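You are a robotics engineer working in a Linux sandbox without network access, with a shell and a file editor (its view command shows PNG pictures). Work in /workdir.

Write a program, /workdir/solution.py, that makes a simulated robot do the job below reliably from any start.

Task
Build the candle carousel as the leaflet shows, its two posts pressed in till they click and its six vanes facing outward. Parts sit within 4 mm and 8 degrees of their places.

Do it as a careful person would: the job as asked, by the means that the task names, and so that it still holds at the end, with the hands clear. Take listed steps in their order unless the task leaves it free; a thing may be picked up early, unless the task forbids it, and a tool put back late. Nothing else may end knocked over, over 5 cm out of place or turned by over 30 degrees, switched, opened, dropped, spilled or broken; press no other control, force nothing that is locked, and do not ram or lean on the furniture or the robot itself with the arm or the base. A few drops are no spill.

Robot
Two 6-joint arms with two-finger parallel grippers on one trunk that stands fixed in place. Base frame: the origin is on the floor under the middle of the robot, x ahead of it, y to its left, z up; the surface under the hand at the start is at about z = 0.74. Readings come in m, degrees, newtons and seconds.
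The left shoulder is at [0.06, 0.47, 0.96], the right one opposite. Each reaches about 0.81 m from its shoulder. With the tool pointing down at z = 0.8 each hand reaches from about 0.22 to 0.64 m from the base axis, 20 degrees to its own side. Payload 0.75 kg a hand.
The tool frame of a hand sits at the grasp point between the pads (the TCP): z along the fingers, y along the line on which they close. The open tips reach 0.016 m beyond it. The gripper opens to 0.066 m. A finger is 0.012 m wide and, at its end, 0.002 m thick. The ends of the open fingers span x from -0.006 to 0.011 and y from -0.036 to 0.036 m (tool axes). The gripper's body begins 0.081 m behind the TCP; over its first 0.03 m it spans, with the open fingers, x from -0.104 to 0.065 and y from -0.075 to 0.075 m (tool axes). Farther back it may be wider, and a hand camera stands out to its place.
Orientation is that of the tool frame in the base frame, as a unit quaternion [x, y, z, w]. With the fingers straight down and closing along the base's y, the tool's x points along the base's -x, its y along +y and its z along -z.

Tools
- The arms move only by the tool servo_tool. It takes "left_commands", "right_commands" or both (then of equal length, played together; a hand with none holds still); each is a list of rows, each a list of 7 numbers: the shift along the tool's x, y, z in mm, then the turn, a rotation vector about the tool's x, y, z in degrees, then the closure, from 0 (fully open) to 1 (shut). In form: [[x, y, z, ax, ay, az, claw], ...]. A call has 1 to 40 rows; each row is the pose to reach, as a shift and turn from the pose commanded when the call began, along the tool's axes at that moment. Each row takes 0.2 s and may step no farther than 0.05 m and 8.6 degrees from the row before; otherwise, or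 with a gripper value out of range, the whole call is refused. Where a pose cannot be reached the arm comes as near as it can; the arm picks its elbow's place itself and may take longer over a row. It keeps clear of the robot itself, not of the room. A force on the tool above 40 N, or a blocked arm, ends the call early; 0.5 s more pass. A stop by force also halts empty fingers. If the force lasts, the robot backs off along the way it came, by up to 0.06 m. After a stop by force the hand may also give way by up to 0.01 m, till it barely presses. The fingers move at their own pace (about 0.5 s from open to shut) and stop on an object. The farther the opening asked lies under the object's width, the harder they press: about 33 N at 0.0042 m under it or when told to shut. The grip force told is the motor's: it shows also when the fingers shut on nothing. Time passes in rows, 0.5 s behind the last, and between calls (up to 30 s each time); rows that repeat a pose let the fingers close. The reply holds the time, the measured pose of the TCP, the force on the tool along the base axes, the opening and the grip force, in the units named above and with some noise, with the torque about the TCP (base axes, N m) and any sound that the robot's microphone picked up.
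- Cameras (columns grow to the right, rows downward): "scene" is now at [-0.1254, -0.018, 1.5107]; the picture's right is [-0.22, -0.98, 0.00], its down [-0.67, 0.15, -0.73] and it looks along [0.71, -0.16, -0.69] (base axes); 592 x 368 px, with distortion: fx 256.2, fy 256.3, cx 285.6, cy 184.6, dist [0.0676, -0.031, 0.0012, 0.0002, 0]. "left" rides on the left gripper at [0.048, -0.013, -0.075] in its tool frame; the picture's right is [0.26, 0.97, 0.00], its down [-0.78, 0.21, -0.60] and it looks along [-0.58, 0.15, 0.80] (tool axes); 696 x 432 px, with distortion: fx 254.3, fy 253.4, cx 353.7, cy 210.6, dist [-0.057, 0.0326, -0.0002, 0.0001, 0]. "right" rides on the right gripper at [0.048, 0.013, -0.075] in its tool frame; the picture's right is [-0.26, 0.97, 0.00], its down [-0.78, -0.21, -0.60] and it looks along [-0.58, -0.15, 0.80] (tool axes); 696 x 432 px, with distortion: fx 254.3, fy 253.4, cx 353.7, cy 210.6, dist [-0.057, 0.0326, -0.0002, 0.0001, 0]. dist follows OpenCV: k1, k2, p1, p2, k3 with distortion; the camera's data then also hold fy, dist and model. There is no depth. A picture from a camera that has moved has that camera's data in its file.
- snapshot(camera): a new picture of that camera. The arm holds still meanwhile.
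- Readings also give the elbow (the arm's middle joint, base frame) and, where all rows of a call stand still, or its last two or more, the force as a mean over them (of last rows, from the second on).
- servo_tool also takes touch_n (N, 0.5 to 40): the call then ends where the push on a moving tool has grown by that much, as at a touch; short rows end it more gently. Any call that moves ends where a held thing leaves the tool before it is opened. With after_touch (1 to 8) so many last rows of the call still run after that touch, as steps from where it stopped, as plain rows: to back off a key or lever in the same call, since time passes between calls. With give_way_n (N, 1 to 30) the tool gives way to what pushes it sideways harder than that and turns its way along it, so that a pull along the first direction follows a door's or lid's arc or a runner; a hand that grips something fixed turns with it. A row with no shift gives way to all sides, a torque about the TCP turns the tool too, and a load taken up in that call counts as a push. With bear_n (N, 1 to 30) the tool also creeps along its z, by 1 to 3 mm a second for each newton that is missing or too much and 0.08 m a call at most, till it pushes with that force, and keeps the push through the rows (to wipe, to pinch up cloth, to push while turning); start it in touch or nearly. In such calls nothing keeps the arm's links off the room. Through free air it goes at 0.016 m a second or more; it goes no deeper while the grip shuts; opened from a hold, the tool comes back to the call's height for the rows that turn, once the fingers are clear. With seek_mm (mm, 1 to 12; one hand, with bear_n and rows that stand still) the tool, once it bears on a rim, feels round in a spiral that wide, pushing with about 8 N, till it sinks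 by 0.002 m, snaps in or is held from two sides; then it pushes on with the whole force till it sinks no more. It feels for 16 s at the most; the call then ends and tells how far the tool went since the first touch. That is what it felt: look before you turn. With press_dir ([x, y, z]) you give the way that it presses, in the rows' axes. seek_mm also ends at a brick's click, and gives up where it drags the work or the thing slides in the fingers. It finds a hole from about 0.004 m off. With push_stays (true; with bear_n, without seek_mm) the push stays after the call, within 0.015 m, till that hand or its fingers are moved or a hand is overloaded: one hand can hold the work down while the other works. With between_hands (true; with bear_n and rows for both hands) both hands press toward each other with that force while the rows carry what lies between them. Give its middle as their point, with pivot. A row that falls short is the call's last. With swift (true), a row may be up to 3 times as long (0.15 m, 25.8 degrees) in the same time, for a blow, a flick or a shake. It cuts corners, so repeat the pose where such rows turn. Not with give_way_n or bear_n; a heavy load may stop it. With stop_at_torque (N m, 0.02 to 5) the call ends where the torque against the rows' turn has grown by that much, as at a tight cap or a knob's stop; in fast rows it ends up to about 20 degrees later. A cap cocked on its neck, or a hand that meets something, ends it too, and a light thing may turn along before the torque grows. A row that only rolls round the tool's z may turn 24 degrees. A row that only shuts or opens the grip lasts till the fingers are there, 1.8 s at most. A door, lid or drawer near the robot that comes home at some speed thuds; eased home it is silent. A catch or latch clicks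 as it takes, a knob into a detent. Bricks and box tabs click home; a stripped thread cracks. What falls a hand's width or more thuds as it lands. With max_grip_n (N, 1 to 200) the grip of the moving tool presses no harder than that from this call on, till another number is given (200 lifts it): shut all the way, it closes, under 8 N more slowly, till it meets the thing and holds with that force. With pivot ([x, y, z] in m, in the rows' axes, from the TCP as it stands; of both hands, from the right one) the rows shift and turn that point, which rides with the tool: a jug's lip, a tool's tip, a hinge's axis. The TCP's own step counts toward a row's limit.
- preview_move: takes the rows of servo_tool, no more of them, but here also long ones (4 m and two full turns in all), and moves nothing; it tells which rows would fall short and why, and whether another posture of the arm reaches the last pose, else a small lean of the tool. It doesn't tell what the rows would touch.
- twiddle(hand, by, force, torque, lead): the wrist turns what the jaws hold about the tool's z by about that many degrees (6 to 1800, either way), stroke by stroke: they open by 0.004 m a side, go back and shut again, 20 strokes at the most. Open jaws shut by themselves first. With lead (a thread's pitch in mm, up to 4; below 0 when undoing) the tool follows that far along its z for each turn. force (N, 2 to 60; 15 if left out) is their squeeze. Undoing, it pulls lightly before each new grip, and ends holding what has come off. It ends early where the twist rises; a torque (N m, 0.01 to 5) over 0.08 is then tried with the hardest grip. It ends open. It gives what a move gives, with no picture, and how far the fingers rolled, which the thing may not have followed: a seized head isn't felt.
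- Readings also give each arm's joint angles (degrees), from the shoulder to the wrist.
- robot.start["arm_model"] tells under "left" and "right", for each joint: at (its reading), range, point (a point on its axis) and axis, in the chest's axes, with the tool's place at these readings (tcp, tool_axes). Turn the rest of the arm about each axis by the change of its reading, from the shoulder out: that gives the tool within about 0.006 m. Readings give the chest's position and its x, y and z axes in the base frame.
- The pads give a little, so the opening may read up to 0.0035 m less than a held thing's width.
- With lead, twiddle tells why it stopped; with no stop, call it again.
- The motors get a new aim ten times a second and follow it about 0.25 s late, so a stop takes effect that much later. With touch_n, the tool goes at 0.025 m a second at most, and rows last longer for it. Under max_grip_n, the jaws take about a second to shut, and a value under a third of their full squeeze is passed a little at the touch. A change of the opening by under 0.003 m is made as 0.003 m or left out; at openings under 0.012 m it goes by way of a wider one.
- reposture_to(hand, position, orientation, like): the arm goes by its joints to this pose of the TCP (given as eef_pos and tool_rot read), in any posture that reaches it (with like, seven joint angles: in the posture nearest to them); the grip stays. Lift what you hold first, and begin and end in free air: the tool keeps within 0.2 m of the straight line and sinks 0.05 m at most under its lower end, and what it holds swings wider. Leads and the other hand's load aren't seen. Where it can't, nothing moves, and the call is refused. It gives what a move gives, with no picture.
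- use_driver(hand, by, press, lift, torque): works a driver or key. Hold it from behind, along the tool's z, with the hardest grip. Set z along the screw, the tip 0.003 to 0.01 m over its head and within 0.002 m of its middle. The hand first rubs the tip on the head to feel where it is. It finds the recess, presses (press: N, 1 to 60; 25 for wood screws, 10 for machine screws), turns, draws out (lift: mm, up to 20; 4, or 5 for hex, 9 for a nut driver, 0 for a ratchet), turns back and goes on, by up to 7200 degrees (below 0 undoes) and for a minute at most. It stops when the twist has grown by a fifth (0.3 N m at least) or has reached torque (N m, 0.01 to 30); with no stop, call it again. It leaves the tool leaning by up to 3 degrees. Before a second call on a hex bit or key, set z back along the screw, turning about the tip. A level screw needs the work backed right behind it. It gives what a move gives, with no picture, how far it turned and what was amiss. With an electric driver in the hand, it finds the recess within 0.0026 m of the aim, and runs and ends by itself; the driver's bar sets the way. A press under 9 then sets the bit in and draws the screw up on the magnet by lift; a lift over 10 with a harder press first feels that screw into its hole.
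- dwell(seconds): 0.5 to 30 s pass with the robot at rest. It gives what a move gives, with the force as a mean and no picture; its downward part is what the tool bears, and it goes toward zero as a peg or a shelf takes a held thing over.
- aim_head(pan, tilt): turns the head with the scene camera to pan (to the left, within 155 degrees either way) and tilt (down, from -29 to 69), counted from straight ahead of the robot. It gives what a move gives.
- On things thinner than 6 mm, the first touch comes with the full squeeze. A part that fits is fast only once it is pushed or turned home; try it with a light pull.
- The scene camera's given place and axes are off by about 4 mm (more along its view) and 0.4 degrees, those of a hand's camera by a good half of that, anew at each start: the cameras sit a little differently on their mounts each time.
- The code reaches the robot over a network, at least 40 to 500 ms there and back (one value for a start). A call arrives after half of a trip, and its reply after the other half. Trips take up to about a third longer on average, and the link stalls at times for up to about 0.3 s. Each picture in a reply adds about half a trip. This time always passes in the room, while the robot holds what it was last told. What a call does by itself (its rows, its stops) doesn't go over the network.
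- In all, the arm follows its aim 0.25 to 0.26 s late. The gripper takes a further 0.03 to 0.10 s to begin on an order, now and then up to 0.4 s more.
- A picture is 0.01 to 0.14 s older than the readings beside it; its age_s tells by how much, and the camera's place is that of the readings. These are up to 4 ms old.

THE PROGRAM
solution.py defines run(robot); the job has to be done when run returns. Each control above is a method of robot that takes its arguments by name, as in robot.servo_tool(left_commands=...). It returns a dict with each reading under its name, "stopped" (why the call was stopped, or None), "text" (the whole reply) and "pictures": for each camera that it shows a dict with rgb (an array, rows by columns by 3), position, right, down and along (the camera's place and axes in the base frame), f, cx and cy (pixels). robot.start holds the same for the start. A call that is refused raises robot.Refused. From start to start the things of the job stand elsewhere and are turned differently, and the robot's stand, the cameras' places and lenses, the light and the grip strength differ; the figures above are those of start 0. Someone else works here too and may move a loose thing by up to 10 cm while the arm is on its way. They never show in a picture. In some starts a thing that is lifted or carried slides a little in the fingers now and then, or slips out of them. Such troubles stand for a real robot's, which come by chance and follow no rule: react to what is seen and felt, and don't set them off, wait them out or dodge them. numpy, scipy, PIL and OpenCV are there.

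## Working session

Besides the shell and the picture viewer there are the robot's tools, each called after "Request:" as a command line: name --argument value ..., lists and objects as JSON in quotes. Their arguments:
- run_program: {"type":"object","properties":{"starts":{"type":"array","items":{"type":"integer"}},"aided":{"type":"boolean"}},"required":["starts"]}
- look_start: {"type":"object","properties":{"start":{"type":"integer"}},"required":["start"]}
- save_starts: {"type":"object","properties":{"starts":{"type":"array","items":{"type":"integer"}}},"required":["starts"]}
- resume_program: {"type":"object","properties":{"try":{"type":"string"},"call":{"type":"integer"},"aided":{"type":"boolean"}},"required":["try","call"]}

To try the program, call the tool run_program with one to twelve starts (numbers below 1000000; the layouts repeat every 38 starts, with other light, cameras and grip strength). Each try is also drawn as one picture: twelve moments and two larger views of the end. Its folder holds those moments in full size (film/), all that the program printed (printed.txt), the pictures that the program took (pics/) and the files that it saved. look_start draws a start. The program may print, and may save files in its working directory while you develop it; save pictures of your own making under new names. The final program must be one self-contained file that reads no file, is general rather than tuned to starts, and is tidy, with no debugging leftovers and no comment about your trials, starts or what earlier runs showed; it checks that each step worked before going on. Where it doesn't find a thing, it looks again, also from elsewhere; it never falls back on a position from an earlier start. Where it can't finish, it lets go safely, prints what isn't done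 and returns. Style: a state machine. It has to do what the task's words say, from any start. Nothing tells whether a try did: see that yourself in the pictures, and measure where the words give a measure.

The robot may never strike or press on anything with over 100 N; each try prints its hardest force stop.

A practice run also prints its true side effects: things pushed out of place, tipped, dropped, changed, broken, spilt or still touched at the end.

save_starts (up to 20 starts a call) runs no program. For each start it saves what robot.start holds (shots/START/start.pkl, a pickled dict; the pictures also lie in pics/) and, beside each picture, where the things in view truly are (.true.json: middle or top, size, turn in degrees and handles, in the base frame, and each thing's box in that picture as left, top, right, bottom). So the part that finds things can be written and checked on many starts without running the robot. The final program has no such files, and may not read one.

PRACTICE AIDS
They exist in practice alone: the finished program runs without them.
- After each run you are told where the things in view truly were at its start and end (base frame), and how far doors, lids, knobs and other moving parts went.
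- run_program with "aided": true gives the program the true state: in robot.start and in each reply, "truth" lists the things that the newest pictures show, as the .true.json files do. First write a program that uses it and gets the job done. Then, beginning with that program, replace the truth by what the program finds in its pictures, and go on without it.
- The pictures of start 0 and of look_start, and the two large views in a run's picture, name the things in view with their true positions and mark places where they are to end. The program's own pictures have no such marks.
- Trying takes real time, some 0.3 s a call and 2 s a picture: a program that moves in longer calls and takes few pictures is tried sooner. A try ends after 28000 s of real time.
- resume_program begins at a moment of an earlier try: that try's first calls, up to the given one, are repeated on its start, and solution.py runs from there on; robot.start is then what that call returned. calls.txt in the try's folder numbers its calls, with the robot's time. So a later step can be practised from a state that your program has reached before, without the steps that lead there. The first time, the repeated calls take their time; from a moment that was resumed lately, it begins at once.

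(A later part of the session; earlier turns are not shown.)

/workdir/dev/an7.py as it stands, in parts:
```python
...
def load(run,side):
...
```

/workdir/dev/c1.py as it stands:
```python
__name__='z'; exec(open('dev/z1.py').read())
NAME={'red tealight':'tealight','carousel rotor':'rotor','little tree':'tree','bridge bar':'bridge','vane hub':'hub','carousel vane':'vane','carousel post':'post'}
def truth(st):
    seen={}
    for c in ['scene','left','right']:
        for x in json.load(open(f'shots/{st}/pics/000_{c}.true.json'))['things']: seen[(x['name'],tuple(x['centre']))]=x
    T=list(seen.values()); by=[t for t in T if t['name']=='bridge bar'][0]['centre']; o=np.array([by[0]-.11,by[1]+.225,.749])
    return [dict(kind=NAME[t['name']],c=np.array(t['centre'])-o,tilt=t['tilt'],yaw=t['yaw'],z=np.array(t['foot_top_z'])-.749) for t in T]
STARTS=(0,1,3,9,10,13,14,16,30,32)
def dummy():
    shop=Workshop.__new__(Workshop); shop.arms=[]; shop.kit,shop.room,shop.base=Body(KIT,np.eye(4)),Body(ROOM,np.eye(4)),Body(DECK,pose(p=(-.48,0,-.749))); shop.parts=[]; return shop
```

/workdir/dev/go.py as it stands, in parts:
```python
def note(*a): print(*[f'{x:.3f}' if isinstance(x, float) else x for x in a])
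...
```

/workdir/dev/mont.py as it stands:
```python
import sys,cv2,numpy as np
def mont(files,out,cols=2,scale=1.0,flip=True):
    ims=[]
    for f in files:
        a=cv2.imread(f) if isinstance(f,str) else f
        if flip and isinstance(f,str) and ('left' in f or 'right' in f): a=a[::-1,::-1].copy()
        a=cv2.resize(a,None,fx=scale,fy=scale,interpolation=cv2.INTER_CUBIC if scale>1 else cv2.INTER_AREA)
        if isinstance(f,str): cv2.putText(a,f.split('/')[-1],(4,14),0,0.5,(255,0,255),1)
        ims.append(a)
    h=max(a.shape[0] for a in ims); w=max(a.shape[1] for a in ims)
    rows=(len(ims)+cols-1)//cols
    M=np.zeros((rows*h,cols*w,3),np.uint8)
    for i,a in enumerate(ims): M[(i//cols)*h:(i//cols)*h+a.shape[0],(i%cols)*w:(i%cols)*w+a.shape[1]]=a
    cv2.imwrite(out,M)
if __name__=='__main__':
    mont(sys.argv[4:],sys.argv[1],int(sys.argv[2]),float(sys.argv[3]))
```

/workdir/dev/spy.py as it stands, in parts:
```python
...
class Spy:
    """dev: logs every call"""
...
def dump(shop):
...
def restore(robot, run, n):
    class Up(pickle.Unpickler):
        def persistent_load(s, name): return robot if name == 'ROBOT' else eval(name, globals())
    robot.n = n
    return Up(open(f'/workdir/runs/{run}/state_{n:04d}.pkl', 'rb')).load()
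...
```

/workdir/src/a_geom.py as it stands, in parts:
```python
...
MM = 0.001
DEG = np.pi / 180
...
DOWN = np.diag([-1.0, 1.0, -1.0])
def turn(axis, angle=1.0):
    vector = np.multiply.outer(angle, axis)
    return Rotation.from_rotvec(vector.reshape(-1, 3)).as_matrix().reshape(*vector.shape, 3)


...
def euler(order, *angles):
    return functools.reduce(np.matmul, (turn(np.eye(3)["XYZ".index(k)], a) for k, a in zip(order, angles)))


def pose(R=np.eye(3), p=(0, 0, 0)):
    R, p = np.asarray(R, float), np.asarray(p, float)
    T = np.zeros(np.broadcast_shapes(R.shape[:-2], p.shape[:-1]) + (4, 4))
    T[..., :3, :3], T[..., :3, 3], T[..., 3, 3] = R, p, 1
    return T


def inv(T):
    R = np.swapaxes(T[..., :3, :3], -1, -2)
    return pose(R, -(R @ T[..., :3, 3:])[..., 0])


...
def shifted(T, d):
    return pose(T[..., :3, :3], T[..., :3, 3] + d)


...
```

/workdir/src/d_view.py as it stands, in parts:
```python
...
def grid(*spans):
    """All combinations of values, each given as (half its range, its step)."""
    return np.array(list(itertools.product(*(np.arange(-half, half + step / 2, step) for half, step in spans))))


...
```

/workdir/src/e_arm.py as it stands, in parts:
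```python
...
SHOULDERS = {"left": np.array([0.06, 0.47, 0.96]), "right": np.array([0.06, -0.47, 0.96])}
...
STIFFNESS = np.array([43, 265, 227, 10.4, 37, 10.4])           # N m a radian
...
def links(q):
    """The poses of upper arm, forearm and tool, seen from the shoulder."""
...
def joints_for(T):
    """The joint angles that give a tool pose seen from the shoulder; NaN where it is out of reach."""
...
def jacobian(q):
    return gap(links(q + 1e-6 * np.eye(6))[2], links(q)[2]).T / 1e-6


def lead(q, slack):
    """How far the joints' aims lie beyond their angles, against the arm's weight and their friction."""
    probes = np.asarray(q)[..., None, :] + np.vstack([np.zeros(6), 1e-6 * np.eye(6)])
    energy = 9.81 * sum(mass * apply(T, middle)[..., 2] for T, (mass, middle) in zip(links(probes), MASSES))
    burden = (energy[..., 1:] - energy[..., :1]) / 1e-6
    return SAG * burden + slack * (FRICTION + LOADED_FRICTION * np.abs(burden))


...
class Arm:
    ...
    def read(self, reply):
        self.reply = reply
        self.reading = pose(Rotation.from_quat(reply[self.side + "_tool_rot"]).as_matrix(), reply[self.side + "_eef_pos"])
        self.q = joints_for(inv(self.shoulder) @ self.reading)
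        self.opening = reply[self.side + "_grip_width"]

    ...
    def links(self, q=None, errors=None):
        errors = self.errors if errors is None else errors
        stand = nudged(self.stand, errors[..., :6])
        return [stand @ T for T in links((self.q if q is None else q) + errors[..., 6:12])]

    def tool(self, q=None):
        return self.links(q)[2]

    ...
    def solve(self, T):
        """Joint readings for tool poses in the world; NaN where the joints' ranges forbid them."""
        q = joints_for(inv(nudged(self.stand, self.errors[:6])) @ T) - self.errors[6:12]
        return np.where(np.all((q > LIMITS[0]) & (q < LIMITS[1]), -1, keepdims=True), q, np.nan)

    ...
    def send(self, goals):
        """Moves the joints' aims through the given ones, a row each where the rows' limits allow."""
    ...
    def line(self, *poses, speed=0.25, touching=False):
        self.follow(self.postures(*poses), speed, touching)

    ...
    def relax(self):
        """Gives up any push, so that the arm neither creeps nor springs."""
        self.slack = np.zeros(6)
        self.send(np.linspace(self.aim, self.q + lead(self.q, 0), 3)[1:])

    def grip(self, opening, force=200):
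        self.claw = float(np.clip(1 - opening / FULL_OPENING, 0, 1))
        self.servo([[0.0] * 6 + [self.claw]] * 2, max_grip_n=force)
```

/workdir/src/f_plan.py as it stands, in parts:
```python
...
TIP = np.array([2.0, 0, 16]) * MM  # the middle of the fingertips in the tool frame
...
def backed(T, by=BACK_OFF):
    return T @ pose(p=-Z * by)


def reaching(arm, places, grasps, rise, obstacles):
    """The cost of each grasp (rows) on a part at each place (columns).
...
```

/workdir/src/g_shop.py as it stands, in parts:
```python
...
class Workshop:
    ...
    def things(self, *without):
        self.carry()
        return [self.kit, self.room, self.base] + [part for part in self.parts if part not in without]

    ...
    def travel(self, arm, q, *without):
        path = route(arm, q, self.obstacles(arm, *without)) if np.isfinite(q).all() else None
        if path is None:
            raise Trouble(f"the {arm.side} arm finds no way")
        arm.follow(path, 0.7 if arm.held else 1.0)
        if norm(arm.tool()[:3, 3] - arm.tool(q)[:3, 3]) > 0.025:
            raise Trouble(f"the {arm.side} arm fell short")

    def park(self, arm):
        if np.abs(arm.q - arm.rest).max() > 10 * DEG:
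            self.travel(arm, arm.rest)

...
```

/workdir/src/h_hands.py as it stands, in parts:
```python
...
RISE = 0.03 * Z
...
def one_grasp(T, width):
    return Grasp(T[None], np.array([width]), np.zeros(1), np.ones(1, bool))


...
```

```bash
cd /workdir; cat src/i_job.py; cat dev/spy.py dev/go.py dev/cfg.py dev/build.py dev/lib2.py dev/z1.py dev/z2.py dev/b1.py
```

```text
# ----------------------------------------------------------------------------- the job

# A place in the carousel: the kind of part, what it rides on, its pose there and how deep it goes in.
Seat = collections.namedtuple("Seat", "number kind parent T depth")
Goal = collections.namedtuple("Goal", "T cost obstacles spin")


def seats():
    """The carousel's places, in the leaflet's order."""
    places = [("tealight", None, (*at, 13), 0, 4) for at in RECESSES]
    places += [("post", None, (*at, 5.3), 0, 11.7) for at in POST_HOLES[::-1]]
    places += [("rotor", None, (0, 0, 3), 90, 14)]
    places += [("tree", "rotor", (*at, DISC_TOP - 6.7), 0, 6.7) for at in TREE_HOLES]
    places += [("bridge", None, (0, 0, 122.6), 0, 11.2), ("hub", None, (0, 0, 140), 90, 22)]
    places += [("vane", "hub", turn(Z, spin * DEG) @ (VANE_RING, 0, HUB_TOP - 15.1), spin, 15.1) for spin in range(0, 360, 60)]
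    return [Seat(n, kind, parent, pose(turn(Z, spin * DEG), np.array(at) * MM), depth * MM)
            for n, (kind, parent, at, spin, depth) in enumerate(places)]


SEATS = seats()
PERIODS = dict(rotor=180 * DEG, hub=60 * DEG)  # the turns after which they look the same


def yaw_of(T):
    return np.arctan2(T[..., 1, 0], T[..., 0, 0])


def wrapped(value, period):
    return (value + period / 2) % period - period / 2


def askew(kind, T):
    """How far the rotor or the hub is turned from the way the leaflet shows it."""
    return wrapped(yaw_of(T) - 90 * DEG, PERIODS[kind])


class Builder(Hands):
    """The state machine: each state is a method that gives the next one."""

    def __init__(self, robot):
        super().__init__(robot)
        self.last_seen = {}
        self.kind = None  # of the leaflet's step at hand
        self.state = "look_round"

    def built(self, kind):
        return [part for part in self.parts if part.kind == kind and part.seat]

    def loose(self, kind):
        return [part for part in self.parts if part.kind == kind and not part.seat]

    def open_seats(self, kind):
        taken = [part.seat.number for part in self.built(kind)]
        return [seat for seat in SEATS if seat.kind == kind and seat.number not in taken]

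    def parent_of(self, seat):
        return self.built(seat.parent)[0] if seat.parent else None

    def home(self, seat):
        return self.parent_of(seat).T @ seat.T if seat.parent else seat.T

    def holder(self):
        return next((arm for arm in self.arms if arm.held), None)

    def goals(self, part, may_turn):
        """The poses in which a part could be built in next, some of them only after a turn of what it rides on."""
        vacant, like = self.open_seats(part.kind), SYMMETRY[part.kind]
        parent, found = self.parent_of(vacant[0]), []
        for seat in vacant:
            for spin in np.arange(-150, 181, 30) * DEG if parent and may_turn else [0.0]:
                if parent and abs(spin) > PERIODS[parent.kind] / 2 + 31 * DEG and len(vacant) > 1:
                    continue
                T, obstacles = self.home(seat) @ like, self.things(part)
                cost = 1.5 * (np.abs(askew(part.kind, T)) > 10 * DEG) if part.kind in PERIODS else np.zeros(len(T))
                if spin:
                    turned, members = about(parent.T[:3, 3], turn(parent.T[:3, 2], spin)), [parent, *self.riders(parent)]
                    obstacles = self.things(part, *members) + [Body(body.shape, turned @ body.T) for body in members]
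                    T, cost = turned @ T, cost + 2 + abs(spin) + 0.5 * (abs(askew(parent.kind, turned @ parent.T)) > 0.2)
                found.append((seat, Goal(T, cost, obstacles, spin)))
        return found

    def endings(self, arm, grasps, goals):
        """The cost of each grasp (rows) for each pose of each goal (columns)."""
        return np.hstack([reaching(arm, goal.T, grasps, Z * (seat.depth + 0.02), goal.obstacles) + goal.cost
                          for seat, goal in goals])

    def prospects(self, kind, goals):
        """For each arm and grasp, the least cost of getting the part built in, and the goal where it then goes."""
        grasps, pairs = GRASPS[kind], pairings(kind)[0].min(2)
        firm = Grasp(*(values[grasps.firm] for values in grasps))
        cost, where = np.full((2, len(grasps.T)), np.inf), np.zeros((2, len(grasps.T)), int)
        for a, arm in enumerate(self.arms):
            endings = self.whim(self.endings(arm, firm, goals))
            cost[a, grasps.firm], where[a, grasps.firm] = endings.min(1), endings.argmin(1) // len(SYMMETRY[kind])
        cost += grasps.cost
        for _ in range(3):
            passed = HANDOVER + grasps.cost[:, None] + pairs + cost[::-1, None]
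            better = passed.min(2) < cost
            where = np.where(better, np.take_along_axis(where[::-1], passed.argmin(2), 1), where)
            cost = np.minimum(cost, passed.min(2))
        return cost, where

    # ------------------------------------------------------------------------- the states

    def look_round(self):
        for arm in self.arms:
            arm.follow([arm.rest])
        for pan, tilt in ((0, 52), (-10, 46), (10, 56)):
            self.robot.aim_head(pan=pan, tilt=tilt)
            if self.find_kit():
                return "take_stock"
        raise Trouble("the mat with the base is not in sight")

    def take_stock(self):
        """Looks over the whole bench for the parts that are not known."""
        views, spots = [], grid((0.24, 0.04), (0.42, 0.04), (0, 1))
        spots = spots[LEAFLET.distance(spots + Z * 0.015, 0.01) > 0]
        for arm in self.arms:
            self.park(arm.other)
            arm.grip(FULL_OPENING)
            self.tour(arm, spots[spots[:, 1] * SHOULDERS[arm.side][1] > -0.01] + Z * 0.015, (0.22, 0.27), 9, views)
        for kind in sorted(COUNTS, key=lambda kind: kind not in ("post", "tree", "bridge")):
            self.search(kind, views, spots, COUNTS[kind] - sum(part.kind == kind for part in self.parts))
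        note([(p.kind, np.rint(p.T[:3, 3] / MM).tolist()) for p in self.parts])
        self.unknown = []
        return "choose"

    def seek(self):
        """Looks for a missing part round where it was last seen, and else all over the bench."""
        near = self.last_seen.pop(self.kind, None)
        if near is None:
            self.setbacks += 1
            return "take_stock"
        views, spots = [], near * [1, 1, 0] + grid((0.12, 0.04), (0.12, 0.04), (0, 1))
        for arm in sorted(self.arms, key=lambda arm: norm(arm.stand[:3, 3] - near)):
            self.park(arm.other)
            arm.grip(FULL_OPENING)
            self.tour(arm, spots + Z * 0.015, (0.18, 0.24), 4, views)
            if self.search(self.kind, views, spots, 1):
                break
        return "choose"

    def choose(self):
        """Finds the first of the leaflet's steps that is not done."""
        for self.kind in COUNTS:
            if any(not post.clicked for post in self.built(self.kind) if self.kind == "post"):
                return "click"
            if self.open_seats(self.kind):
                return "deliver" if self.holder() else "fetch" if self.loose(self.kind) else "seek"
        return "align"

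    def fetch(self):
        """Picks up the part that is easiest to build in, or first turns what it is to ride on."""
        grasps, spins, options = GRASPS[self.kind], SYMMETRY[self.kind], []
        goals = self.goals(self.loose(self.kind)[0], may_turn=True)
        later, where = self.prospects(self.kind, goals)
        for part, (a, arm) in itertools.product(self.loose(self.kind), enumerate(self.arms)):
            cost = reaching(arm, part.T @ spins, grasps, RISE, self.things(part))
            cost = self.whim(cost + np.minimum(later[a], 40 + grasps.cost)[:, None])
            i, k = np.unravel_index(np.argmin(cost), cost.shape)
            options.append((cost[i, k], arm, part, spins[k] @ grasps.T[i], grasps.width[i], goals[where[a, i]]))
        cost, arm, part, G, width, (seat, goal) = min(options, key=lambda option: option[0])
        note("fetch", self.kind, arm.side, np.array([o[0] for o in options]), part.T[:3, 3] / MM, apply(G, TIP) / MM, G[:3, 2], (part.T @ G)[:3, 2])
        if not np.isfinite(cost):
            raise Trouble(f"no hand reaches a {self.kind}")
        if goal.spin and cost < 40:
            self.revolve(self.parent_of(seat), goal.spin)
            return "fetch"
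        self.pick(arm, part, G, width)
        return "deliver"

    def deliver(self):
        """Builds the held part in, or else passes it to the other hand, or else puts it down."""
        arm = self.holder()
        part, grasps = arm.held, GRASPS[arm.held.kind]
        goals, held = self.goals(part, may_turn=False), one_grasp(inv(part.grasp), part.width)
        direct = self.whim(self.endings(arm, held, goals)[0]) + (np.inf if part.width < 0.005 else 0)
        others = pairings(part.kind)[1][None] @ grasps.T[:, None]
        passed = np.full(others.shape[:2], np.inf)
        if direct.min() > HANDOVER and part.kind != "tealight":
            later = self.prospects(part.kind, goals)[0][self.arms.index(arm.other)]
            passed = self.whim(HANDOVER + later[:, None] + meeting(held.T[0], part.width, others, grasps.width[:, None]))
        note("deliver", direct.min(), passed.min())
        if min(direct.min(), passed.min()) > 25:
            self.lay_down(arm)
            return "choose"
        if passed.min() < direct.min():
            i, k = np.unravel_index(np.argmin(passed), passed.shape)
            self.hand_over(arm, others[i, k], grasps.width[i])
            return "deliver"
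        n, k = divmod(np.argmin(direct), len(SYMMETRY[part.kind]))
        self.target = goals[n][0], SYMMETRY[part.kind][k]
        return "build_in"

    def build_in(self):
        """Brings the held part over its place, threads it in, lets go and sees that it sits."""
        arm, (seat, spin) = self.holder(), self.target
        part, parent = arm.held, self.parent_of(seat)
        on_pin = part.kind in ("bridge", "hub")
        watched = self.built("rotor")[0] if on_pin else parent

        def home():
            return self.home(seat) @ spin

        def mouth():
            return home() @ pose(p=Z * seat.depth)

        def pin():
            return pose(home()[:3, :3], apply(watched.T, Z * watched.shape.high[2]))

        first = pin if on_pin else mouth
        self.park(arm.other)
        self.travel(arm, arm.solve(first() @ pose(p=Z * 0.025) @ inv(part.grasp)))
        arm.line(first() @ pose(p=Z * 0.012) @ inv(part.grasp))
        arm.relax()
        self.carry()
        eyes = [arm]
        if part.kind != "tealight":
            marks = apply(first(), np.vstack([TURNS[::4, :3, 0] * 0.005 + Z * height for height in (0.001, 0.009)]))
            eyes = self.watch(arm, marks, hand_bodies(home() @ inv(part.grasp), arm.opening + PLAY))
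        self.measure(arm, eyes, watched)
        note("  above", eyes[-1].side, *self.slid)
        self.enter(arm, eyes, watched, first)
        if part.kind == "bridge":
            arm.line(mouth() @ pose(p=Z * 0.006) @ inv(part.grasp), speed=0.1)
            self.enter(arm, eyes, None, mouth)
        clicks = arm.clicks
        self.push_home(arm, eyes, parent, home)
        part.clicked = arm.clicks > clicks
        self.let_go(arm, part.width, part)
        views = [self.shoot(eye) for eye in eyes]
        self.confirm(part, views)
        off = gap(inv(home()) @ part.T, np.eye(4))
        note("  seated", off / U)
        if norm(off[:2]) > 3 * MM or off[2] > (7 if part.kind == "post" else 2.5) * MM or norm(off[3:5]) > 7 * DEG:
            raise Trouble(f"a {part.kind} does not sit in its place")
        part.seat, part.parent = seat, parent
        part.local = inv(parent.T) @ part.T if parent else None
        self.setbacks = 0
        return "choose"

    def click(self):
        post = next(post for post in self.built("post") if not post.clicked)
        self.press(post)
        if not post.clicked:
            raise Trouble("a post did not click")
        self.setbacks = 0
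        return "choose"

    def align(self):
        return None

    def mend(self):
        """Gets the hands clear after a trouble, and sees whether a held part is still there."""
        for arm in self.arms:
            arm.relax()
            if arm.held:
                arm.line(shifted(arm.tool(), 0.02 * Z), speed=0.15)
                self.check_hold(arm)
        return "choose"

    def run(self):
        while self.state:
            try:
                self.state = getattr(self, self.state)()
            except Trouble as trouble:
                print(f"{self.state}: {trouble}")
                self.setbacks += 1
                self.state = "mend" if self.setbacks < 4 else None
            checkpoint(self)
import pickle, time, os, traceback, copy
np.set_printoptions(precision=2, suppress=True, linewidth=200)
U = np.array([MM] * 3 + [DEG] * 3)
class Spy:
    """dev: logs every call"""
    def __init__(s, robot):
        s.r, s.start, s.n, s.log, s.Refused, s.t, s.truth = robot, robot.start, 0, [], robot.Refused, 0, robot.start.get('truth')
    def __getattr__(s, name):
        if name.startswith('__'): raise AttributeError(name)
        def call(**kw):
            out = getattr(s.r, name)(**kw); s.n += 1; s.t = out.get('time_s', s.t)
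            if out.get('truth'): s.truth = out['truth']
            s.log.append((s.n, name, kw, {k: v for k, v in out.items() if k not in ('pictures',)}))
            extra = [l for l in out['text'].split('\n') if l and l.split(':')[0].replace('left_', '').replace('right_', '') not in
                     ('time_s', 'eef_pos', 'tool_rot', 'contact_force', 'wrist_torque', 'grip_width', 'grasp_force', 'joint angles', 'elbow', 'mean force', 'chest position', 'chest axes', 'head pan, tilt') and 'allow a turn' not in l and not l.startswith('stops so far')]
            if extra and name != 'snapshot': print(f'   [{s.n}] {name}:', ' | '.join(extra)[:400])
            return out
        return call
def overlay(v, bodies, others=(), s=2, crop=None, flip=True):
    im = cv2.resize(v.rgb[..., ::-1], None, fx=s, fy=s, interpolation=cv2.INTER_CUBIC)
    for b in bodies:
        _, P, t, w = v.edges_of(b, (*bodies, *others))
        for (u, vv), ww in zip((v.project(P)[0] + .5) * s - .5, w): cv2.circle(im, (int(u * 16), int(vv * 16)), 16 if s > 1.5 else 10, (255, 0, 255) if ww > .5 else (255, 100, 0), -1, cv2.LINE_AA, 4)
    if crop is not None:
        c, r = crop; c = np.clip(np.array(c), r, v.size - r); im = im[int((c[1] - r) * s):int((c[1] + r) * s), int((c[0] - r) * s):int((c[0] + r) * s)]
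    return im[::-1, ::-1].copy() if flip else im
SHOTS = {}
_shoot = Workshop.shoot
def shoot(self, arm):
    v = _shoot(self, arm); v.n = self.robot.n
    SHOTS[v.n] = dict(side=arm.side, T=v.T.copy(), q=arm.q.copy(), tool=arm.tool(), opening=arm.opening, parts=[(p.kind, p.T.copy()) for p in self.parts],
                      screens=[([*FINGERS, PALM, UPPER_ARM, FOREARM, DECK].index(b.shape), b.T.copy(), b.halo) for b in v.screens])
    return v
Workshop.shoot = shoot
def named():
    out = {id(v): k for k, v in globals().items() if isinstance(v, (Shape, type)) and not k.startswith('_')}
    out.update({id(v): f'SHAPES[{k!r}]' for k, v in SHAPES.items()}); out.update({id(v): f'FINGERS[{k}]' for k, v in enumerate(FINGERS)})
    return out
def dump(shop):
    names = named()
    class Pk(pickle.Pickler):
        def persistent_id(s, o):
            if o is shop.robot: return 'ROBOT'
            if isinstance(o, View): return 'None'
            if isinstance(o, dict) and 'pictures' in o: return repr({k: v for k, v in o.items() if k not in ('pictures', 'truth')}).replace('array', 'np.array')
            return names.get(id(o))
    with open(f'state_{shop.robot.n:04d}.pkl', 'wb') as f: Pk(f).dump(shop)
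def restore(robot, run, n):
    class Up(pickle.Unpickler):
        def persistent_load(s, name): return robot if name == 'ROBOT' else eval(name, globals())
    robot.n = n
    return Up(open(f'/workdir/runs/{run}/state_{n:04d}.pkl', 'rb')).load()
def finish(robot):
    pickle.dump(dict(calls=robot.log, shots=SHOTS), open('log.pkl', 'wb'))
def note(*a): print(*[f'{x:.3f}' if isinstance(x, float) else x for x in a])
def checkpoint(shop):
    dump(shop); print(f'== {shop.state} n={shop.robot.n} t={shop.robot.t} cpu={time.process_time():.0f}', flush=True)
    if STOP(shop): shop.state = None
def run(robot):
    try:
        robot = Spy(robot); shop = restore(robot, *FROM) if FROM else Builder(robot)
        if FROM: PREP(shop)
        shop.run()
    except Exception: traceback.print_exc(file=__import__('sys').stdout)
    finish(robot)
FROM = None
STOP = lambda shop: shop.state == 'choose' and shop.built('rotor')
PREP = lambda shop: None
import sys,glob
s=''.join(open(f).read().rstrip('\n')+'\n\n\n' for f in sorted(glob.glob('/workdir/src/[a-z]*_*.py'))).rstrip('\n')+'\n'
for a in sys.argv[1:]: s+='\n\n'+open(f'/workdir/dev/{a}.py').read()
open('/workdir/solution.py','w').write(s); compile(s,'s','exec'); print(len(s.splitlines()),'lines')
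import sys,pickle,json,time,os,glob
sys.path.insert(0,'/workdir/dev')
for f in sorted(glob.glob('/workdir/src/[a-y]*_*.py')): exec(compile(open(f).read(),f,'exec'))
from mont import mont
np.set_printoptions(precision=2,suppress=True,linewidth=200)
U=np.array([MM]*3+[DEG]*3)
def overlay(v,bodies,others=(),s=2,crop=None,flip=True):
    im=cv2.resize(v.rgb[...,::-1],None,fx=s,fy=s,interpolation=cv2.INTER_CUBIC)
    for b in bodies:
        _,P,t,w=v.edges_of(b,(*bodies,*others))
        for (u,vv),ww in zip((v.project(P)[0]+.5)*s-.5,w): cv2.circle(im,(int(u*16),int(vv*16)),16 if s>1.5 else 10,(255,0,255) if ww>.5 else (255,100,0),-1,cv2.LINE_AA,4)
    if crop is not None:
        c,r=crop; c=np.clip(np.array(c),r,v.size-r); im=im[int((c[1]-r)*s):int((c[1]+r)*s),int((c[0]-r)*s):int((c[0]+r)*s)]
    return im[::-1,::-1].copy() if flip else im
exec(open('dev/lib2.py').read())
def load_pic(f):
    j=json.load(open(f.replace('.png','.json'))); j['rgb']=cv2.imread(f)[...,::-1].copy(); return j
def run_views(run):
    L=pickle.load(open(f'runs/{run}/log.pkl','rb')); S=L['shots']
    files=[f for f in sorted(glob.glob(f'runs/{run}/pics/*.png'),key=lambda f:int(os.path.basename(f).split('_')[0])) if not os.path.basename(f).startswith('000') and 'scene' not in f]
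    out={}
    for f,(n,s) in zip(files,sorted(S.items())):
        assert s['side'] in f
        v=View(load_pic(f),s['T']); v.screens=[Body([*FINGERS,PALM,UPPER_ARM,FOREARM,DECK][i],T,halo=h) for i,T,h in s['screens']]; v.info=s; v.n=n; out[n]=v
    return out
if __name__=='__main__':
    V=run_views('012_start36'); ims=[]
    for n,kind,z in [(79,'post',.008),(83,'post',.008),(83,'post',.12),(186,'rotor',.008),(188,'rotor',.008),(190,'rotor',.008)]:
        v=V[n]; T=max([T for k,T in v.info['parts'] if k==kind],key=lambda T:T[2,3]); c=v.project(apply(T,Z*z))[0]
        c=np.clip(c,50,v.size-50).astype(int); ims.append(cv2.resize(v.rgb[c[1]-50:c[1]+50,c[0]-50:c[0]+50,::-1],None,fx=4.6,fy=4.6,interpolation=cv2.INTER_CUBIC)[::-1,::-1])
    mont(ims,'pics/m.png',3)
__name__='z'; exec(open('dev/z1.py').read())
def crops(run,items,r=50,s=3.4,dots=False):
    V=run_views(run); ims=[]
    for n,kind,p in items:
        v=V[n]; T=min([T for k,T in v.info['parts'] if k==kind],key=lambda T:-T[2,3] if T[2,3]>.04 else norm(T[:3,3]-v.info['tool'][:3,3])); c=v.project(apply(T,np.array(p)*MM))[0]
        im=overlay(v,[Body(SHAPES[kind],T)] if dots else [],s=s,crop=(c,r)); cv2.putText(im,str(n),(3,12),0,.5,(255,0,255)); ims.append(im)
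    return ims
if len(sys.argv)>1:
    mont(eval(sys.argv[1]),'pics/m.png',int(sys.argv[2]))
exec(open('dev/c1.py').read())
s=Shape(5); s.lathe([(0, 0), (96.3, 0), (96.3, BASE_TOP), (0, BASE_TOP)])
for radius, holes in ((20.2, RECESSES), (3.9, POST_HOLES), (2.9, [(0, 0)])):
    for at in holes: s.ring(radius, BASE_TOP, at)
s.done(); k=Shape(5)
for x in (-140, -25): k.box(x - 12.1, x + 12.1, -305, -125, 0, 15.6)
k.box(84.1, 116.3, 140, 345, 0, 15.5); k.box(-35, 25, 250, 330, 0, 17.6); k.step=10; k.box(*MAT, -MAT_THICK, 0); k.box(0, 3, -210, 210, 0, 300, R=turn(Y, 30 * DEG), p=(156.9, 0, 5.5)); k.done()
run=sys.argv[1]; L=pickle.load(open(f'runs/{run}/log.pkl','rb')); S=L['shots']
files=[f for f in sorted(glob.glob(f'runs/{run}/pics/*.png'),key=lambda f:int(os.path.basename(f).split('_')[0])) if not os.path.basename(f).startswith('000') and 'scene' not in f]
print(len(files),len(S)); T=np.eye(4); last=np.zeros(6)
for f,(n,i) in zip(files,sorted(S.items())):
    v=View(load_pic(f),i['T'],holding(3,.6)); v.screens=[Body([*FINGERS,PALM,UPPER_ARM,FOREARM,DECK][j],t,halo=h) for j,t,h in i['screens']]
    b=Body(s,T,holding((3,3,.01),(.01,.01,3))); P=[Part(*p) for p in i['parts']]
    fit([v],[b,Body(k,np.eye(4))],P,(8,6,4,3,2,2)); sd=np.sqrt(np.diag(b.spread))/U
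    if sd[:2].max()<.9 and sd[5]<.7 and agreement([v],b,P)[0]>.55:
        T=b.T; d=gap(T,np.eye(4))/U
        if np.abs(d-last).max()>.9: print(n,i['side'],d[[0,1,5]],sd[[0,1,5]]); last=d
```

```bash
cd /workdir; ls runs | tail -5; ls -la --time-style=full-iso runs/020_start3 | head -20; ls runs/020_start3/pics | wc -l; grep '^==' runs/020_start3/printed.txt | tail -32 | tr '\n' ';'; ls -la --time-style=full-iso runs/020_start3/state_* | tail -1
```

```text
018_start36
019_start0
019_start3
020_start0
020_start3
total 4776
drwxr-xr-x  4 agent agent    4096 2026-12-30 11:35:35.380739945 +0000 .
drwxr-xr-x 39 agent agent    4096 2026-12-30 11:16:59.988790036 +0000 ..
-rw-r--r--  1 agent agent    9964 1970-01-01 00:00:00.000000000 +0000 calls.txt
drwxr-xr-x  2 agent agent    4096 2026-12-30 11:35:35.300739948 +0000 film
-rw-r--r--  1 agent agent 1569664 1970-01-01 00:00:00.000000000 +0000 film.png
-rw-r--r--  1 agent agent 1547466 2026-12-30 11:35:20.592740609 +0000 log.pkl
drwxr-xr-x  2 agent agent   20480 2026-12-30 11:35:20.333557685 +0000 pics
-rw-r--r--  1 agent agent   17331 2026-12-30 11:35:20.560740610 +0000 printed.txt
-rw-r--r--  1 agent agent  101590 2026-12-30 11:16:59.632790052 +0000 solution.py
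-rw-r--r--  1 agent agent   13468 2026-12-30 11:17:08.888612029 +0000 state_0004.pkl
-rw-r--r--  1 agent agent   36117 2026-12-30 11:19:49.831133998 +0000 state_0043.pkl
-rw-r--r--  1 agent agent   38371 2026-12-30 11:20:26.106130093 +0000 state_0054.pkl
-rw-r--r--  1 agent agent   41268 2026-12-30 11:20:49.508779728 +0000 state_0068.pkl
-rw-r--r--  1 agent agent   43363 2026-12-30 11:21:05.637486742 +0000 state_0078.pkl
-rw-r--r--  1 agent agent   43907 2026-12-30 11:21:39.405450035 +0000 state_0094.pkl
-rw-r--r--  1 agent agent   44354 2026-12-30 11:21:56.313987042 +0000 state_0104.pkl
-rw-r--r--  1 agent agent   44832 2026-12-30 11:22:36.048774943 +0000 state_0122.pkl
-rw-r--r--  1 agent agent   44930 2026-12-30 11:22:37.644774872 +0000 state_0124.pkl
-rw-r--r--  1 agent agent   44786 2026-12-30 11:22:44.582327415 +0000 state_0128.pkl
372
== choose n=124 t=215.7 cpu=105;== fetch n=124 t=215.7 cpu=105;== mend n=128 t=222.4 cpu=107;== choose n=130 t=224.3 cpu=107;== fetch n=130 t=224.3 cpu=107;== deliver n=143 t=239.8 cpu=107;== build_in n=143 t=239.8 cpu=107;== choose n=179 t=279.8 cpu=110;== seek n=179 t=279.8 cpu=110;== choose n=189 t=298.9 cpu=113;== fetch n=189 t=298.9 cpu=113;== deliver n=200 t=323.1 cpu=114;== build_in n=200 t=323.1 cpu=114;== choose n=219 t=349.2 cpu=115;== fetch n=219 t=349.2 cpu=115;== deliver n=232 t=374.1 cpu=123;== build_in n=232 t=374.1 cpu=123;== choose n=304 t=434.8 cpu=130;== click n=304 t=434.8 cpu=130;== choose n=321 t=460.0 cpu=131;== fetch n=321 t=460.0 cpu=131;== deliver n=332 t=475.4 cpu=132;== deliver n=349 t=500.1 cpu=133;== build_in n=349 t=500.1 cpu=133;== choose n=385 t=535.5 cpu=137;== click n=385 t=535.5 cpu=137;== choose n=401 t=562.2 cpu=138;== fetch n=401 t=562.2 cpu=138;== deliver n=412 t=578.5 cpu=139;== deliver n=429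 t=608.4 cpu=141;== build_in n=429 t=608.4 cpu=141;== choose n=456 t=640.4 cpu=145;-rw-r--r-- 1 agent agent 107662 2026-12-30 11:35:20.560740610 +0000 runs/020_start3/state_0456.pkl
```

```bash
cd /workdir; grep -n -A22 '^press' runs/020_start0/printed.txt | head -40; python dev/b1.py 020_start0 2>&1 | tail -12
```

```text
129:press left 0.267 [ 0.3  -0.17 -0.94]
130-  sees post [ 0.17 -0.11  0.2  -0.11 -0.2   0.  ] 0.62 121
131-  at 0.012 [-0.59  0.28  0.87 -0.22  0.17  0.01]
132-  at 0 [ 0.47  0.74 -0.77  0.34  0.08  0.12]
133-  sees post [ 0.21  0.17 -0.69  0.15  0.17  0.  ] 0.56 120
134-  closed 0.006 [ 0.56 -0.38  1.3   0.01 -0.25  0.12]
135-  bear 8 [-0.74 -0.17  3.01  0.17 -0.2   0.03] [2.1, -2.5, 6.9]
136-  bear 16 [-2.89  2.27  2.3   0.75  0.31  0.08] [3.5, -5.2, 16.0]
137-   [236] servo_tool: heard: snap
138-  bear 24 [-3.55  5.39  1.49  1.41  0.67  0.06] [1.4, -0.3, 17.1]
139-  rests [ 1.95  3.25  0.49  0.32 -0.27 -0.  ] 0.37 120 [ 1.18 74.33  7.04] [-0.56  0.09 57.29]
140-== choose n=240 t=403.3 cpu=125
141-== fetch n=240 t=403.3 cpu=125
142-fetch post left [2.17  inf] [101.05 320.77   3.96] [  2.6   4.5 102. ] [ 0.43  0.75 -0.5 ] [ 0.44  0.75 -0.49]
143-  sees post [-0.29 -0.02  0.46  0.    0.08  0.  ] 0.58 117
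144-  at 0.012 [ 0.16 -0.27 -0.58 -0.04 -0.02  0.01]
145-  at 0 [-0.27 -0.19  1.22  0.16 -0.25  0.16]
146-  sees post [ 1.7   0.93 -0.17  0.28 -0.71 -0.01] 0.61 117
147-  closed 0.014 [-0.67 -0.57  0.11 -0.08  0.63 -0.09]
148-  holds 0.73 0.014 [  2.02   4.65 101.58] [ 0.44  0.75 -0.5 ]
149-== deliver n=250 t=417.7 cpu=126
150-deliver 1.209 inf
151-== build_in n=250 t=417.7 cpu=126
127 left [-0.15 -0.62  0.33] [0.55 0.75 0.29]
207 left [-1.52 -0.41  0.46] [0.41 0.68 0.31]
240 left [1.03 5.64 4.92] [0.45 0.55 0.49]
437 left [2.64 3.71 5.84] [0.5  0.76 0.51]
438 right [2.78 5.39 4.54] [0.66 0.63 0.59]
440 left [2.6  4.05 5.69] [0.51 0.79 0.53]
441 right [2.7  5.16 4.92] [0.76 0.7  0.67]
446 left [2.7  4.01 5.87] [0.53 0.84 0.58]
447 right [2.8  5.19 4.81] [0.74 0.71 0.67]
449 left [2.63 4.25 5.8 ] [0.53 0.81 0.57]
450 right [2.7  5.29 4.78] [0.75 0.71 0.7 ]
452 left [2.67 4.24 5.81] [0.52 0.84 0.57]
```

```bash
cd /workdir; cat > dev/k1.py <<'E'
exec(open('dev/lib2.py').read())
rows=[]
for run in ('020_start0','020_start3'):
    L=pickle.load(open(f'runs/{run}/log.pkl','rb'))['calls']
    last=None
    for n,name,kw,out in L:
        if name!='servo_tool': continue
        if n==236 and run=='020_start0': print(out['text'], list(out))
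        for side in SHOULDERS:
            if side+'_commands' in kw and last is not None:
                r=np.array(kw[side+'_commands'][-1]); 
                def st(o):
                    T=pose(Rotation.from_quat(o[side+'_tool_rot']).as_matrix(),o[side+'_eef_pos']); q=joints_for(inv(pose(p=SHOULDERS[side]))@T)
                    return q,-jacobian(q).T@np.r_[o[side+'_contact_force'],o[side+'_wrist_torque']],np.array(o[side+'_contact_force'])
                q0,t0,f0=st(last); q1,t1,f1=st(out)
                if max(f0[2],f1[2])>14 and np.abs(q1-q0).max()<3*DEG:
                    a0=q0+lead(q0,0)+t0/STIFFNESS; a1=joints_for(links(a0)[2]@pose(turn(r[3:6]*DEG),r[:3]*MM))
                    rows.append(np.r_[n,(a1-a0-q1+q0)*STIFFNESS,t1-t0])
        last=out
rows=np.array(rows); print(rows)
print([np.sum(rows[:,1+j]*rows[:,7+j])/np.sum(rows[:,1+j]**2) for j in range(6)])
E
OMP_NUM_THREADS=1 python dev/k1.py
```

```text
time_s: 399.1
left_eef_pos: [0.4746, 0.0238, 0.8913]
left_tool_rot: [0.365, 0.917, -0.069, 0.147]
left_contact_force: [1.4, -0.3, 17.1]
left_mean force: [3.16, -2.92, 17.61]
left_wrist_torque: [-0.28, -0.29, 0.02]
left_grip_width: 0.0067
left_grasp_force: 33.2
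left_joint angles: [47.1, 43.8, 0.0, 56.8, -0.1, 60.9, 3.8]
left_elbow: [0.23, 0.2859, 1.1351]
right_eef_pos: [0.3343, -0.3983, 1.1444]
right_tool_rot: [-0.129, 0.976, 0.024, 0.171]
right_contact_force: [3.1, 1.5, 0.9]
right_mean force: [2.87, 0.87, 1.54]
right_wrist_torque: [0.01, -0.03, 0.04]
right_grip_width: 0.0488
right_grasp_force: 0.1
right_joint angles: [14.3, -25.4, 0.0, 100.8, 0.4, 84.7, -0.7]
right_elbow: [-0.013, -0.4892, 1.2569]
left joints allow a turn about the tool's z of: [180.0, -170.0]
chest position: [-0.0002, -0.0, 0.9598]
chest axes: [[1.0, 0.0, 0.0002], [0.0, 1.0, 0.0001], [-0.0002, -0.0001, 1.0]]
head pan, tilt: [0.1, 51.9]
heard: snap ['stopped', 'text', 'time_s', 'left_eef_pos', 'left_tool_rot', 'left_contact_force', 'left_mean force', 'left_wrist_torque', 'left_grip_width', 'left_grasp_force', 'left_joint angles', 'left_elbow', 'right_eef_pos', 'right_tool_rot', 'right_contact_force', 'right_mean force', 'right_wrist_torque', 'right_grip_width', 'right_grasp_force', 'right_joint angles', 'right_elbow', "left joints allow a turn about the tool's z of", 'chest position', 'chest axes', 'head pan, tilt', 'heard']
[[235.     0.02   5.42   2.35   0.     0.08   0.01   0.46   5.61   3.85  -0.02   1.01  -0.03]
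 [236.    -0.07   4.53   3.65  -0.02   0.02  -0.02  -1.12   0.5   -0.65  -0.3   -0.7    0.03]
 [237.     0.01 -15.66  -7.62   0.06  -0.67   0.01   0.41 -10.4   -6.72   0.21  -1.71   0.02]
 [397.    -0.06   3.06   1.     0.     0.29   0.     0.5    1.57   2.24   0.06   0.88  -0.01]
 [398.     0.03 -10.67  -5.55  -0.02  -0.33  -0.02  -0.74  -8.41  -7.08  -0.33  -1.75  -0.02]]
[np.float64(4.113428663647488), np.float64(0.6934748131272087), np.float64(0.9146385728214552), np.float64(5.2406684265225625), np.float64(3.1392452543856457), np.float64(-0.41497187023761223)]
```

View /workdir/runs/020_start0/film.png

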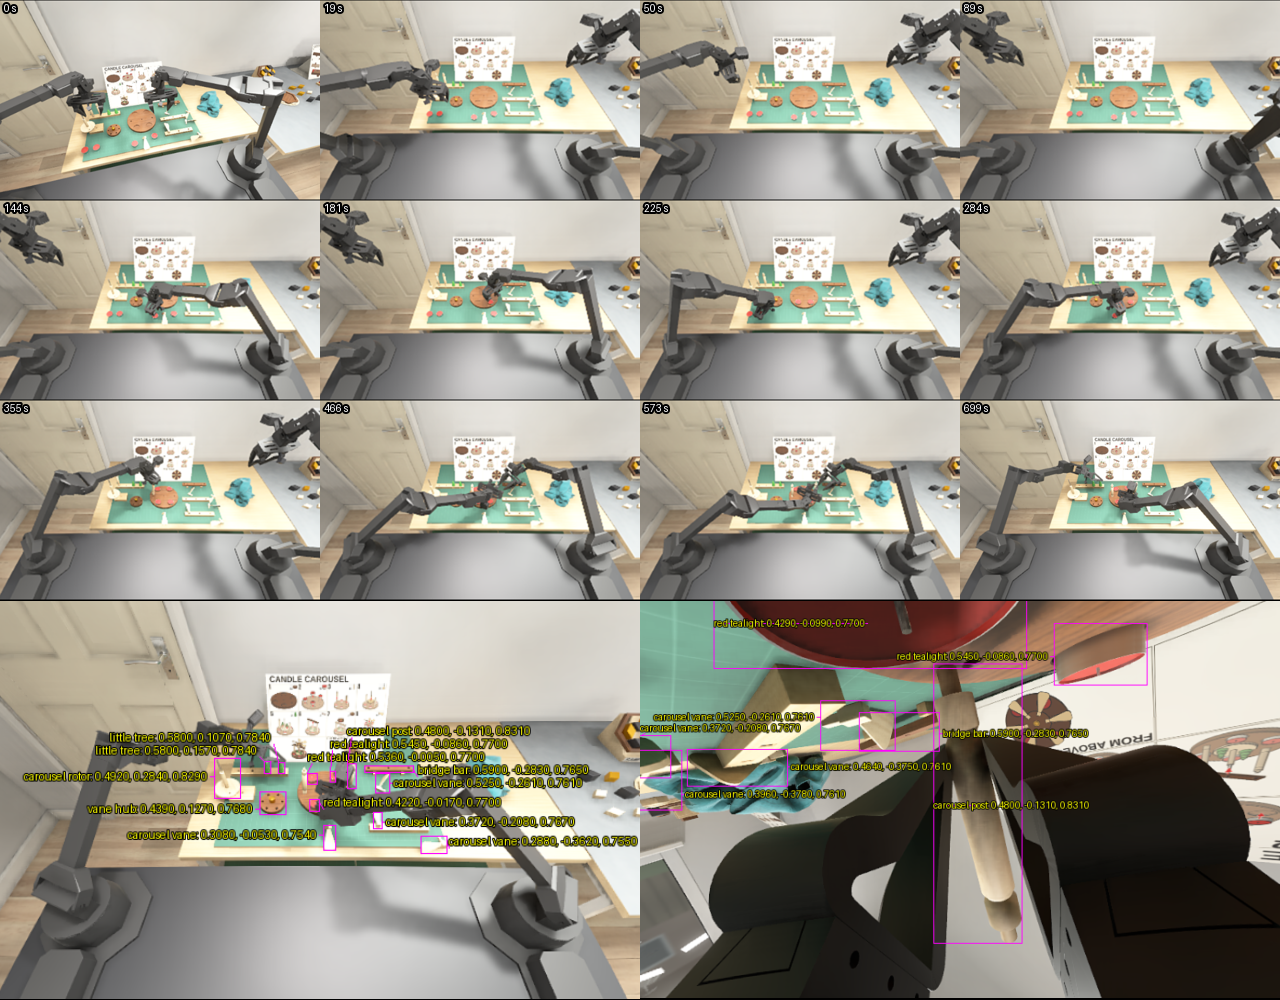

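```bash
cd /workdir; cat > dev/k2.py <<'E'
def experiment(robot):
    shop = restore(robot, '020_start3', 43); out = []
    rng = np.random.default_rng(1)
    for arm, p, R in ((shop.arms[1], (-0.15, -0.04, 0), euler('ZY', 60*DEG, -30*DEG) @ DOWN), (shop.arms[1], (-0.15, -0.04, 0), euler('ZY', 150*DEG, -35*DEG) @ DOWN)):
        shop.park(arm.other); arm.grip(0)
        spots = grid((0.09, 0.015), (0.2, 0.015), (0, 1)) - X * 0.08
        T = shifted(pose(R, spots - R @ TIP), Z * 0.004)
        cost = reaching(arm, T, one_grasp(np.eye(4), 0.002), RISE, shop.things())[0]
        T = T[np.argmin(cost)]; note(cost.min(), T[:3, 3], arm.solve(T) / DEG)
        shop.travel(arm, arm.solve(backed(T))); arm.line(shifted(T, -Z * 0.006), touching=True); arm.relax(); q0 = arm.q; base = arm.aim
        for k in range(26):
            F = np.r_[rng.normal(size=2) * 1.5, -rng.uniform(6, 24)] if k else np.zeros(3)
            aim = base + jacobian(q0)[:3].T @ (arm.stand[:3, :3].T @ F) / np.array([150, 300, 400, 90, 120, 90]) + rng.normal(size=6) * 0.15 * DEG * (k > 0)
            arm.send([aim] * 6)
            out.append((aim, arm.q, arm.reply[arm.side + '_mean force'], arm.reply[arm.side + '_wrist_torque'], k))
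        arm.relax(); arm.line(backed(arm.tool()))
    pickle.dump(out, open('k.pkl', 'wb'))
def run(robot):
    robot = Spy(robot)
    try: experiment(robot)
    except Exception: traceback.print_exc(file=__import__('sys').stdout)
E
python dev/build.py spy go k2; ls runs/020_start3/state_004*
```

```text
2076 lines
runs/020_start3/state_0043.pkl
```

Request:
resume_program --try "020_start3" --call 43

```text
start 3: the program ran to its end; ended at 201 s after 64 calls; force stops 0; side effects: none; picture: runs/021_start3/film.png
truly, at the start (base frame, m): red tealight middle [0.326, -0.09, 0.757], turned 85.0 degrees; red tealight middle [0.323, 0.116, 0.757], turned -141.0 degrees; red tealight middle [0.42, 0.106, 0.757], turned -95.0 degrees; red tealight middle [0.321, -0.026, 0.757], turned -140.0 degrees; carousel rotor middle [0.472, 0.234, 0.814], turned -33.0 degrees; little tree middle [0.58, 0.057, 0.784], turned -90.0 degrees; little tree middle [0.58, 0.007, 0.784], turned -90.0 degrees; bridge bar middle [0.59, -0.383, 0.765], turned -90.0 degrees; vane hub middle [0.495, 0.017, 0.768], turned -90.0 degrees; carousel vane middle [0.392, -0.33, 0.761], turned 123.0 degrees; carousel vane middle [0.341, -0.222, 0.761], turned -128.0 degrees; carousel vane middle [0.322, -0.383, 0.764], turned -64.0 degrees; carousel vane middle [0.689, -0.439, 0.761], turned -71.0 degrees; carousel vane middle [0.332, -0.507, 0.755], turned 33.0 degrees; carousel vane middle [0.513, -0.462, 0.761], turned -143.0 degrees; carousel post middle [0.58, 0.162, 0.817], turned -90.0 degrees
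truly, at the end (base frame, m): red tealight middle [0.326, -0.09, 0.757], turned 85.0 degrees; red tealight middle [0.323, 0.116, 0.757], turned -141.0 degrees; red tealight middle [0.42, 0.106, 0.757], turned -95.0 degrees; red tealight middle [0.321, -0.026, 0.757], turned -140.0 degrees; carousel rotor middle [0.472, 0.234, 0.814], turned -33.0 degrees; little tree middle [0.58, 0.057, 0.784], turned -90.0 degrees; bridge bar middle [0.59, -0.383, 0.765], turned -90.0 degrees; carousel vane middle [0.392, -0.33, 0.761], turned 123.0 degrees; carousel vane middle [0.341, -0.222, 0.761], turned -128.0 degrees; carousel vane middle [0.323, -0.382, 0.766], turned -66.0 degrees; carousel vane middle [0.689, -0.439, 0.761], turned -71.0 degrees; carousel vane middle [0.332, -0.506, 0.755], turned 35.0 degrees; carousel post middle [0.58, 0.162, 0.817], turned -90.0 degrees; carousel post middle [0.58, 0.112, 0.817], turned -90.0 degrees; carousel base middle [0.48, -0.158, 0.758], turned -90.0 degrees; carousel project board middle [0.56, -0.158, 0.753], turned -90.0 degrees
0.801 [-0.04  0.2   0.02] [ 52.38  53.38  66.18   7.87  29.31 -11.68]
1.550 [-0.16  0.2   0.02] [  52.38   63.76   46.91   36.01   75.88 -106.89]
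```

```bash
cd /workdir; cat > dev/k3.py <<'E'
exec(open('dev/lib2.py').read())
D=pickle.load(open('runs/021_start3/k.pkl','rb'))
for part in (D[:26],D[26:]):
    aim,q,F,M=(np.array([d[i] for d in part]) for i in range(4))
    tau=np.array([-jacobian(a).T@np.r_[f,m] for a,f,m in zip(q,F,M)]); e=aim-q-lead(q,0)
    print('Fz',F[:,2].round(0)); print('moved',np.ptp(links(q)[2][:,:3,3],axis=0)/MM)
    for j in range(6):
        A=np.c_[e[:,j],np.ones(len(e))]; c=np.linalg.lstsq(A,tau[:,j],rcond=None)[0]; print(j,'K %.0f off %.2f res %.2f sd tau %.2f  sd e %.2f'%(c[0],c[1],(A@c-tau[:,j]).std(),tau[:,j].std(),e[:,j].std()/DEG))
E
OMP_NUM_THREADS=1 python dev/k3.py
```

```text
Fz [-1.  9.  7. 11.  1.  9.  7. 11. 13.  4. 14. 13. 17.  9.  2. 11.  8. 13.  9.  8.  5. 10.  8.  3. 10.  2.]
moved [5.6 2.4 1.1]
0 K 128 off 0.35 res 0.29 sd tau 0.70  sd e 0.28
1 K 246 off -1.33 res 1.02 sd tau 3.20  sd e 0.71
2 K 281 off -1.05 res 1.83 sd tau 2.60  sd e 0.37
3 K 10 off -0.03 res 0.14 sd tau 0.15  sd e 0.34
4 K 124 off 0.35 res 0.56 sd tau 1.03  sd e 0.40
5 K 2 off 0.01 res 0.04 sd tau 0.04  sd e 0.35
Fz [-0. 10.  8. 14.  5.  6. 10.  2. 15. 10. 13. 15. 11.  9. 14. 11.  8.  3.  9. 10. 15.  9. 12.  5.  5.  9.]
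moved [4.3 4.  2.2]
0 K 149 off -0.29 res 0.87 sd tau 1.22  sd e 0.33
1 K 231 off -1.41 res 1.49 sd tau 2.89  sd e 0.62
2 K 37 off 1.05 res 2.33 sd tau 2.34  sd e 0.38
3 K 71 off 0.15 res 0.18 sd tau 0.56  sd e 0.43
4 K 145 off 0.41 res 0.98 sd tau 1.20  sd e 0.27
5 K 1 off 0.01 res 0.03 sd tau 0.03  sd e 0.20
```

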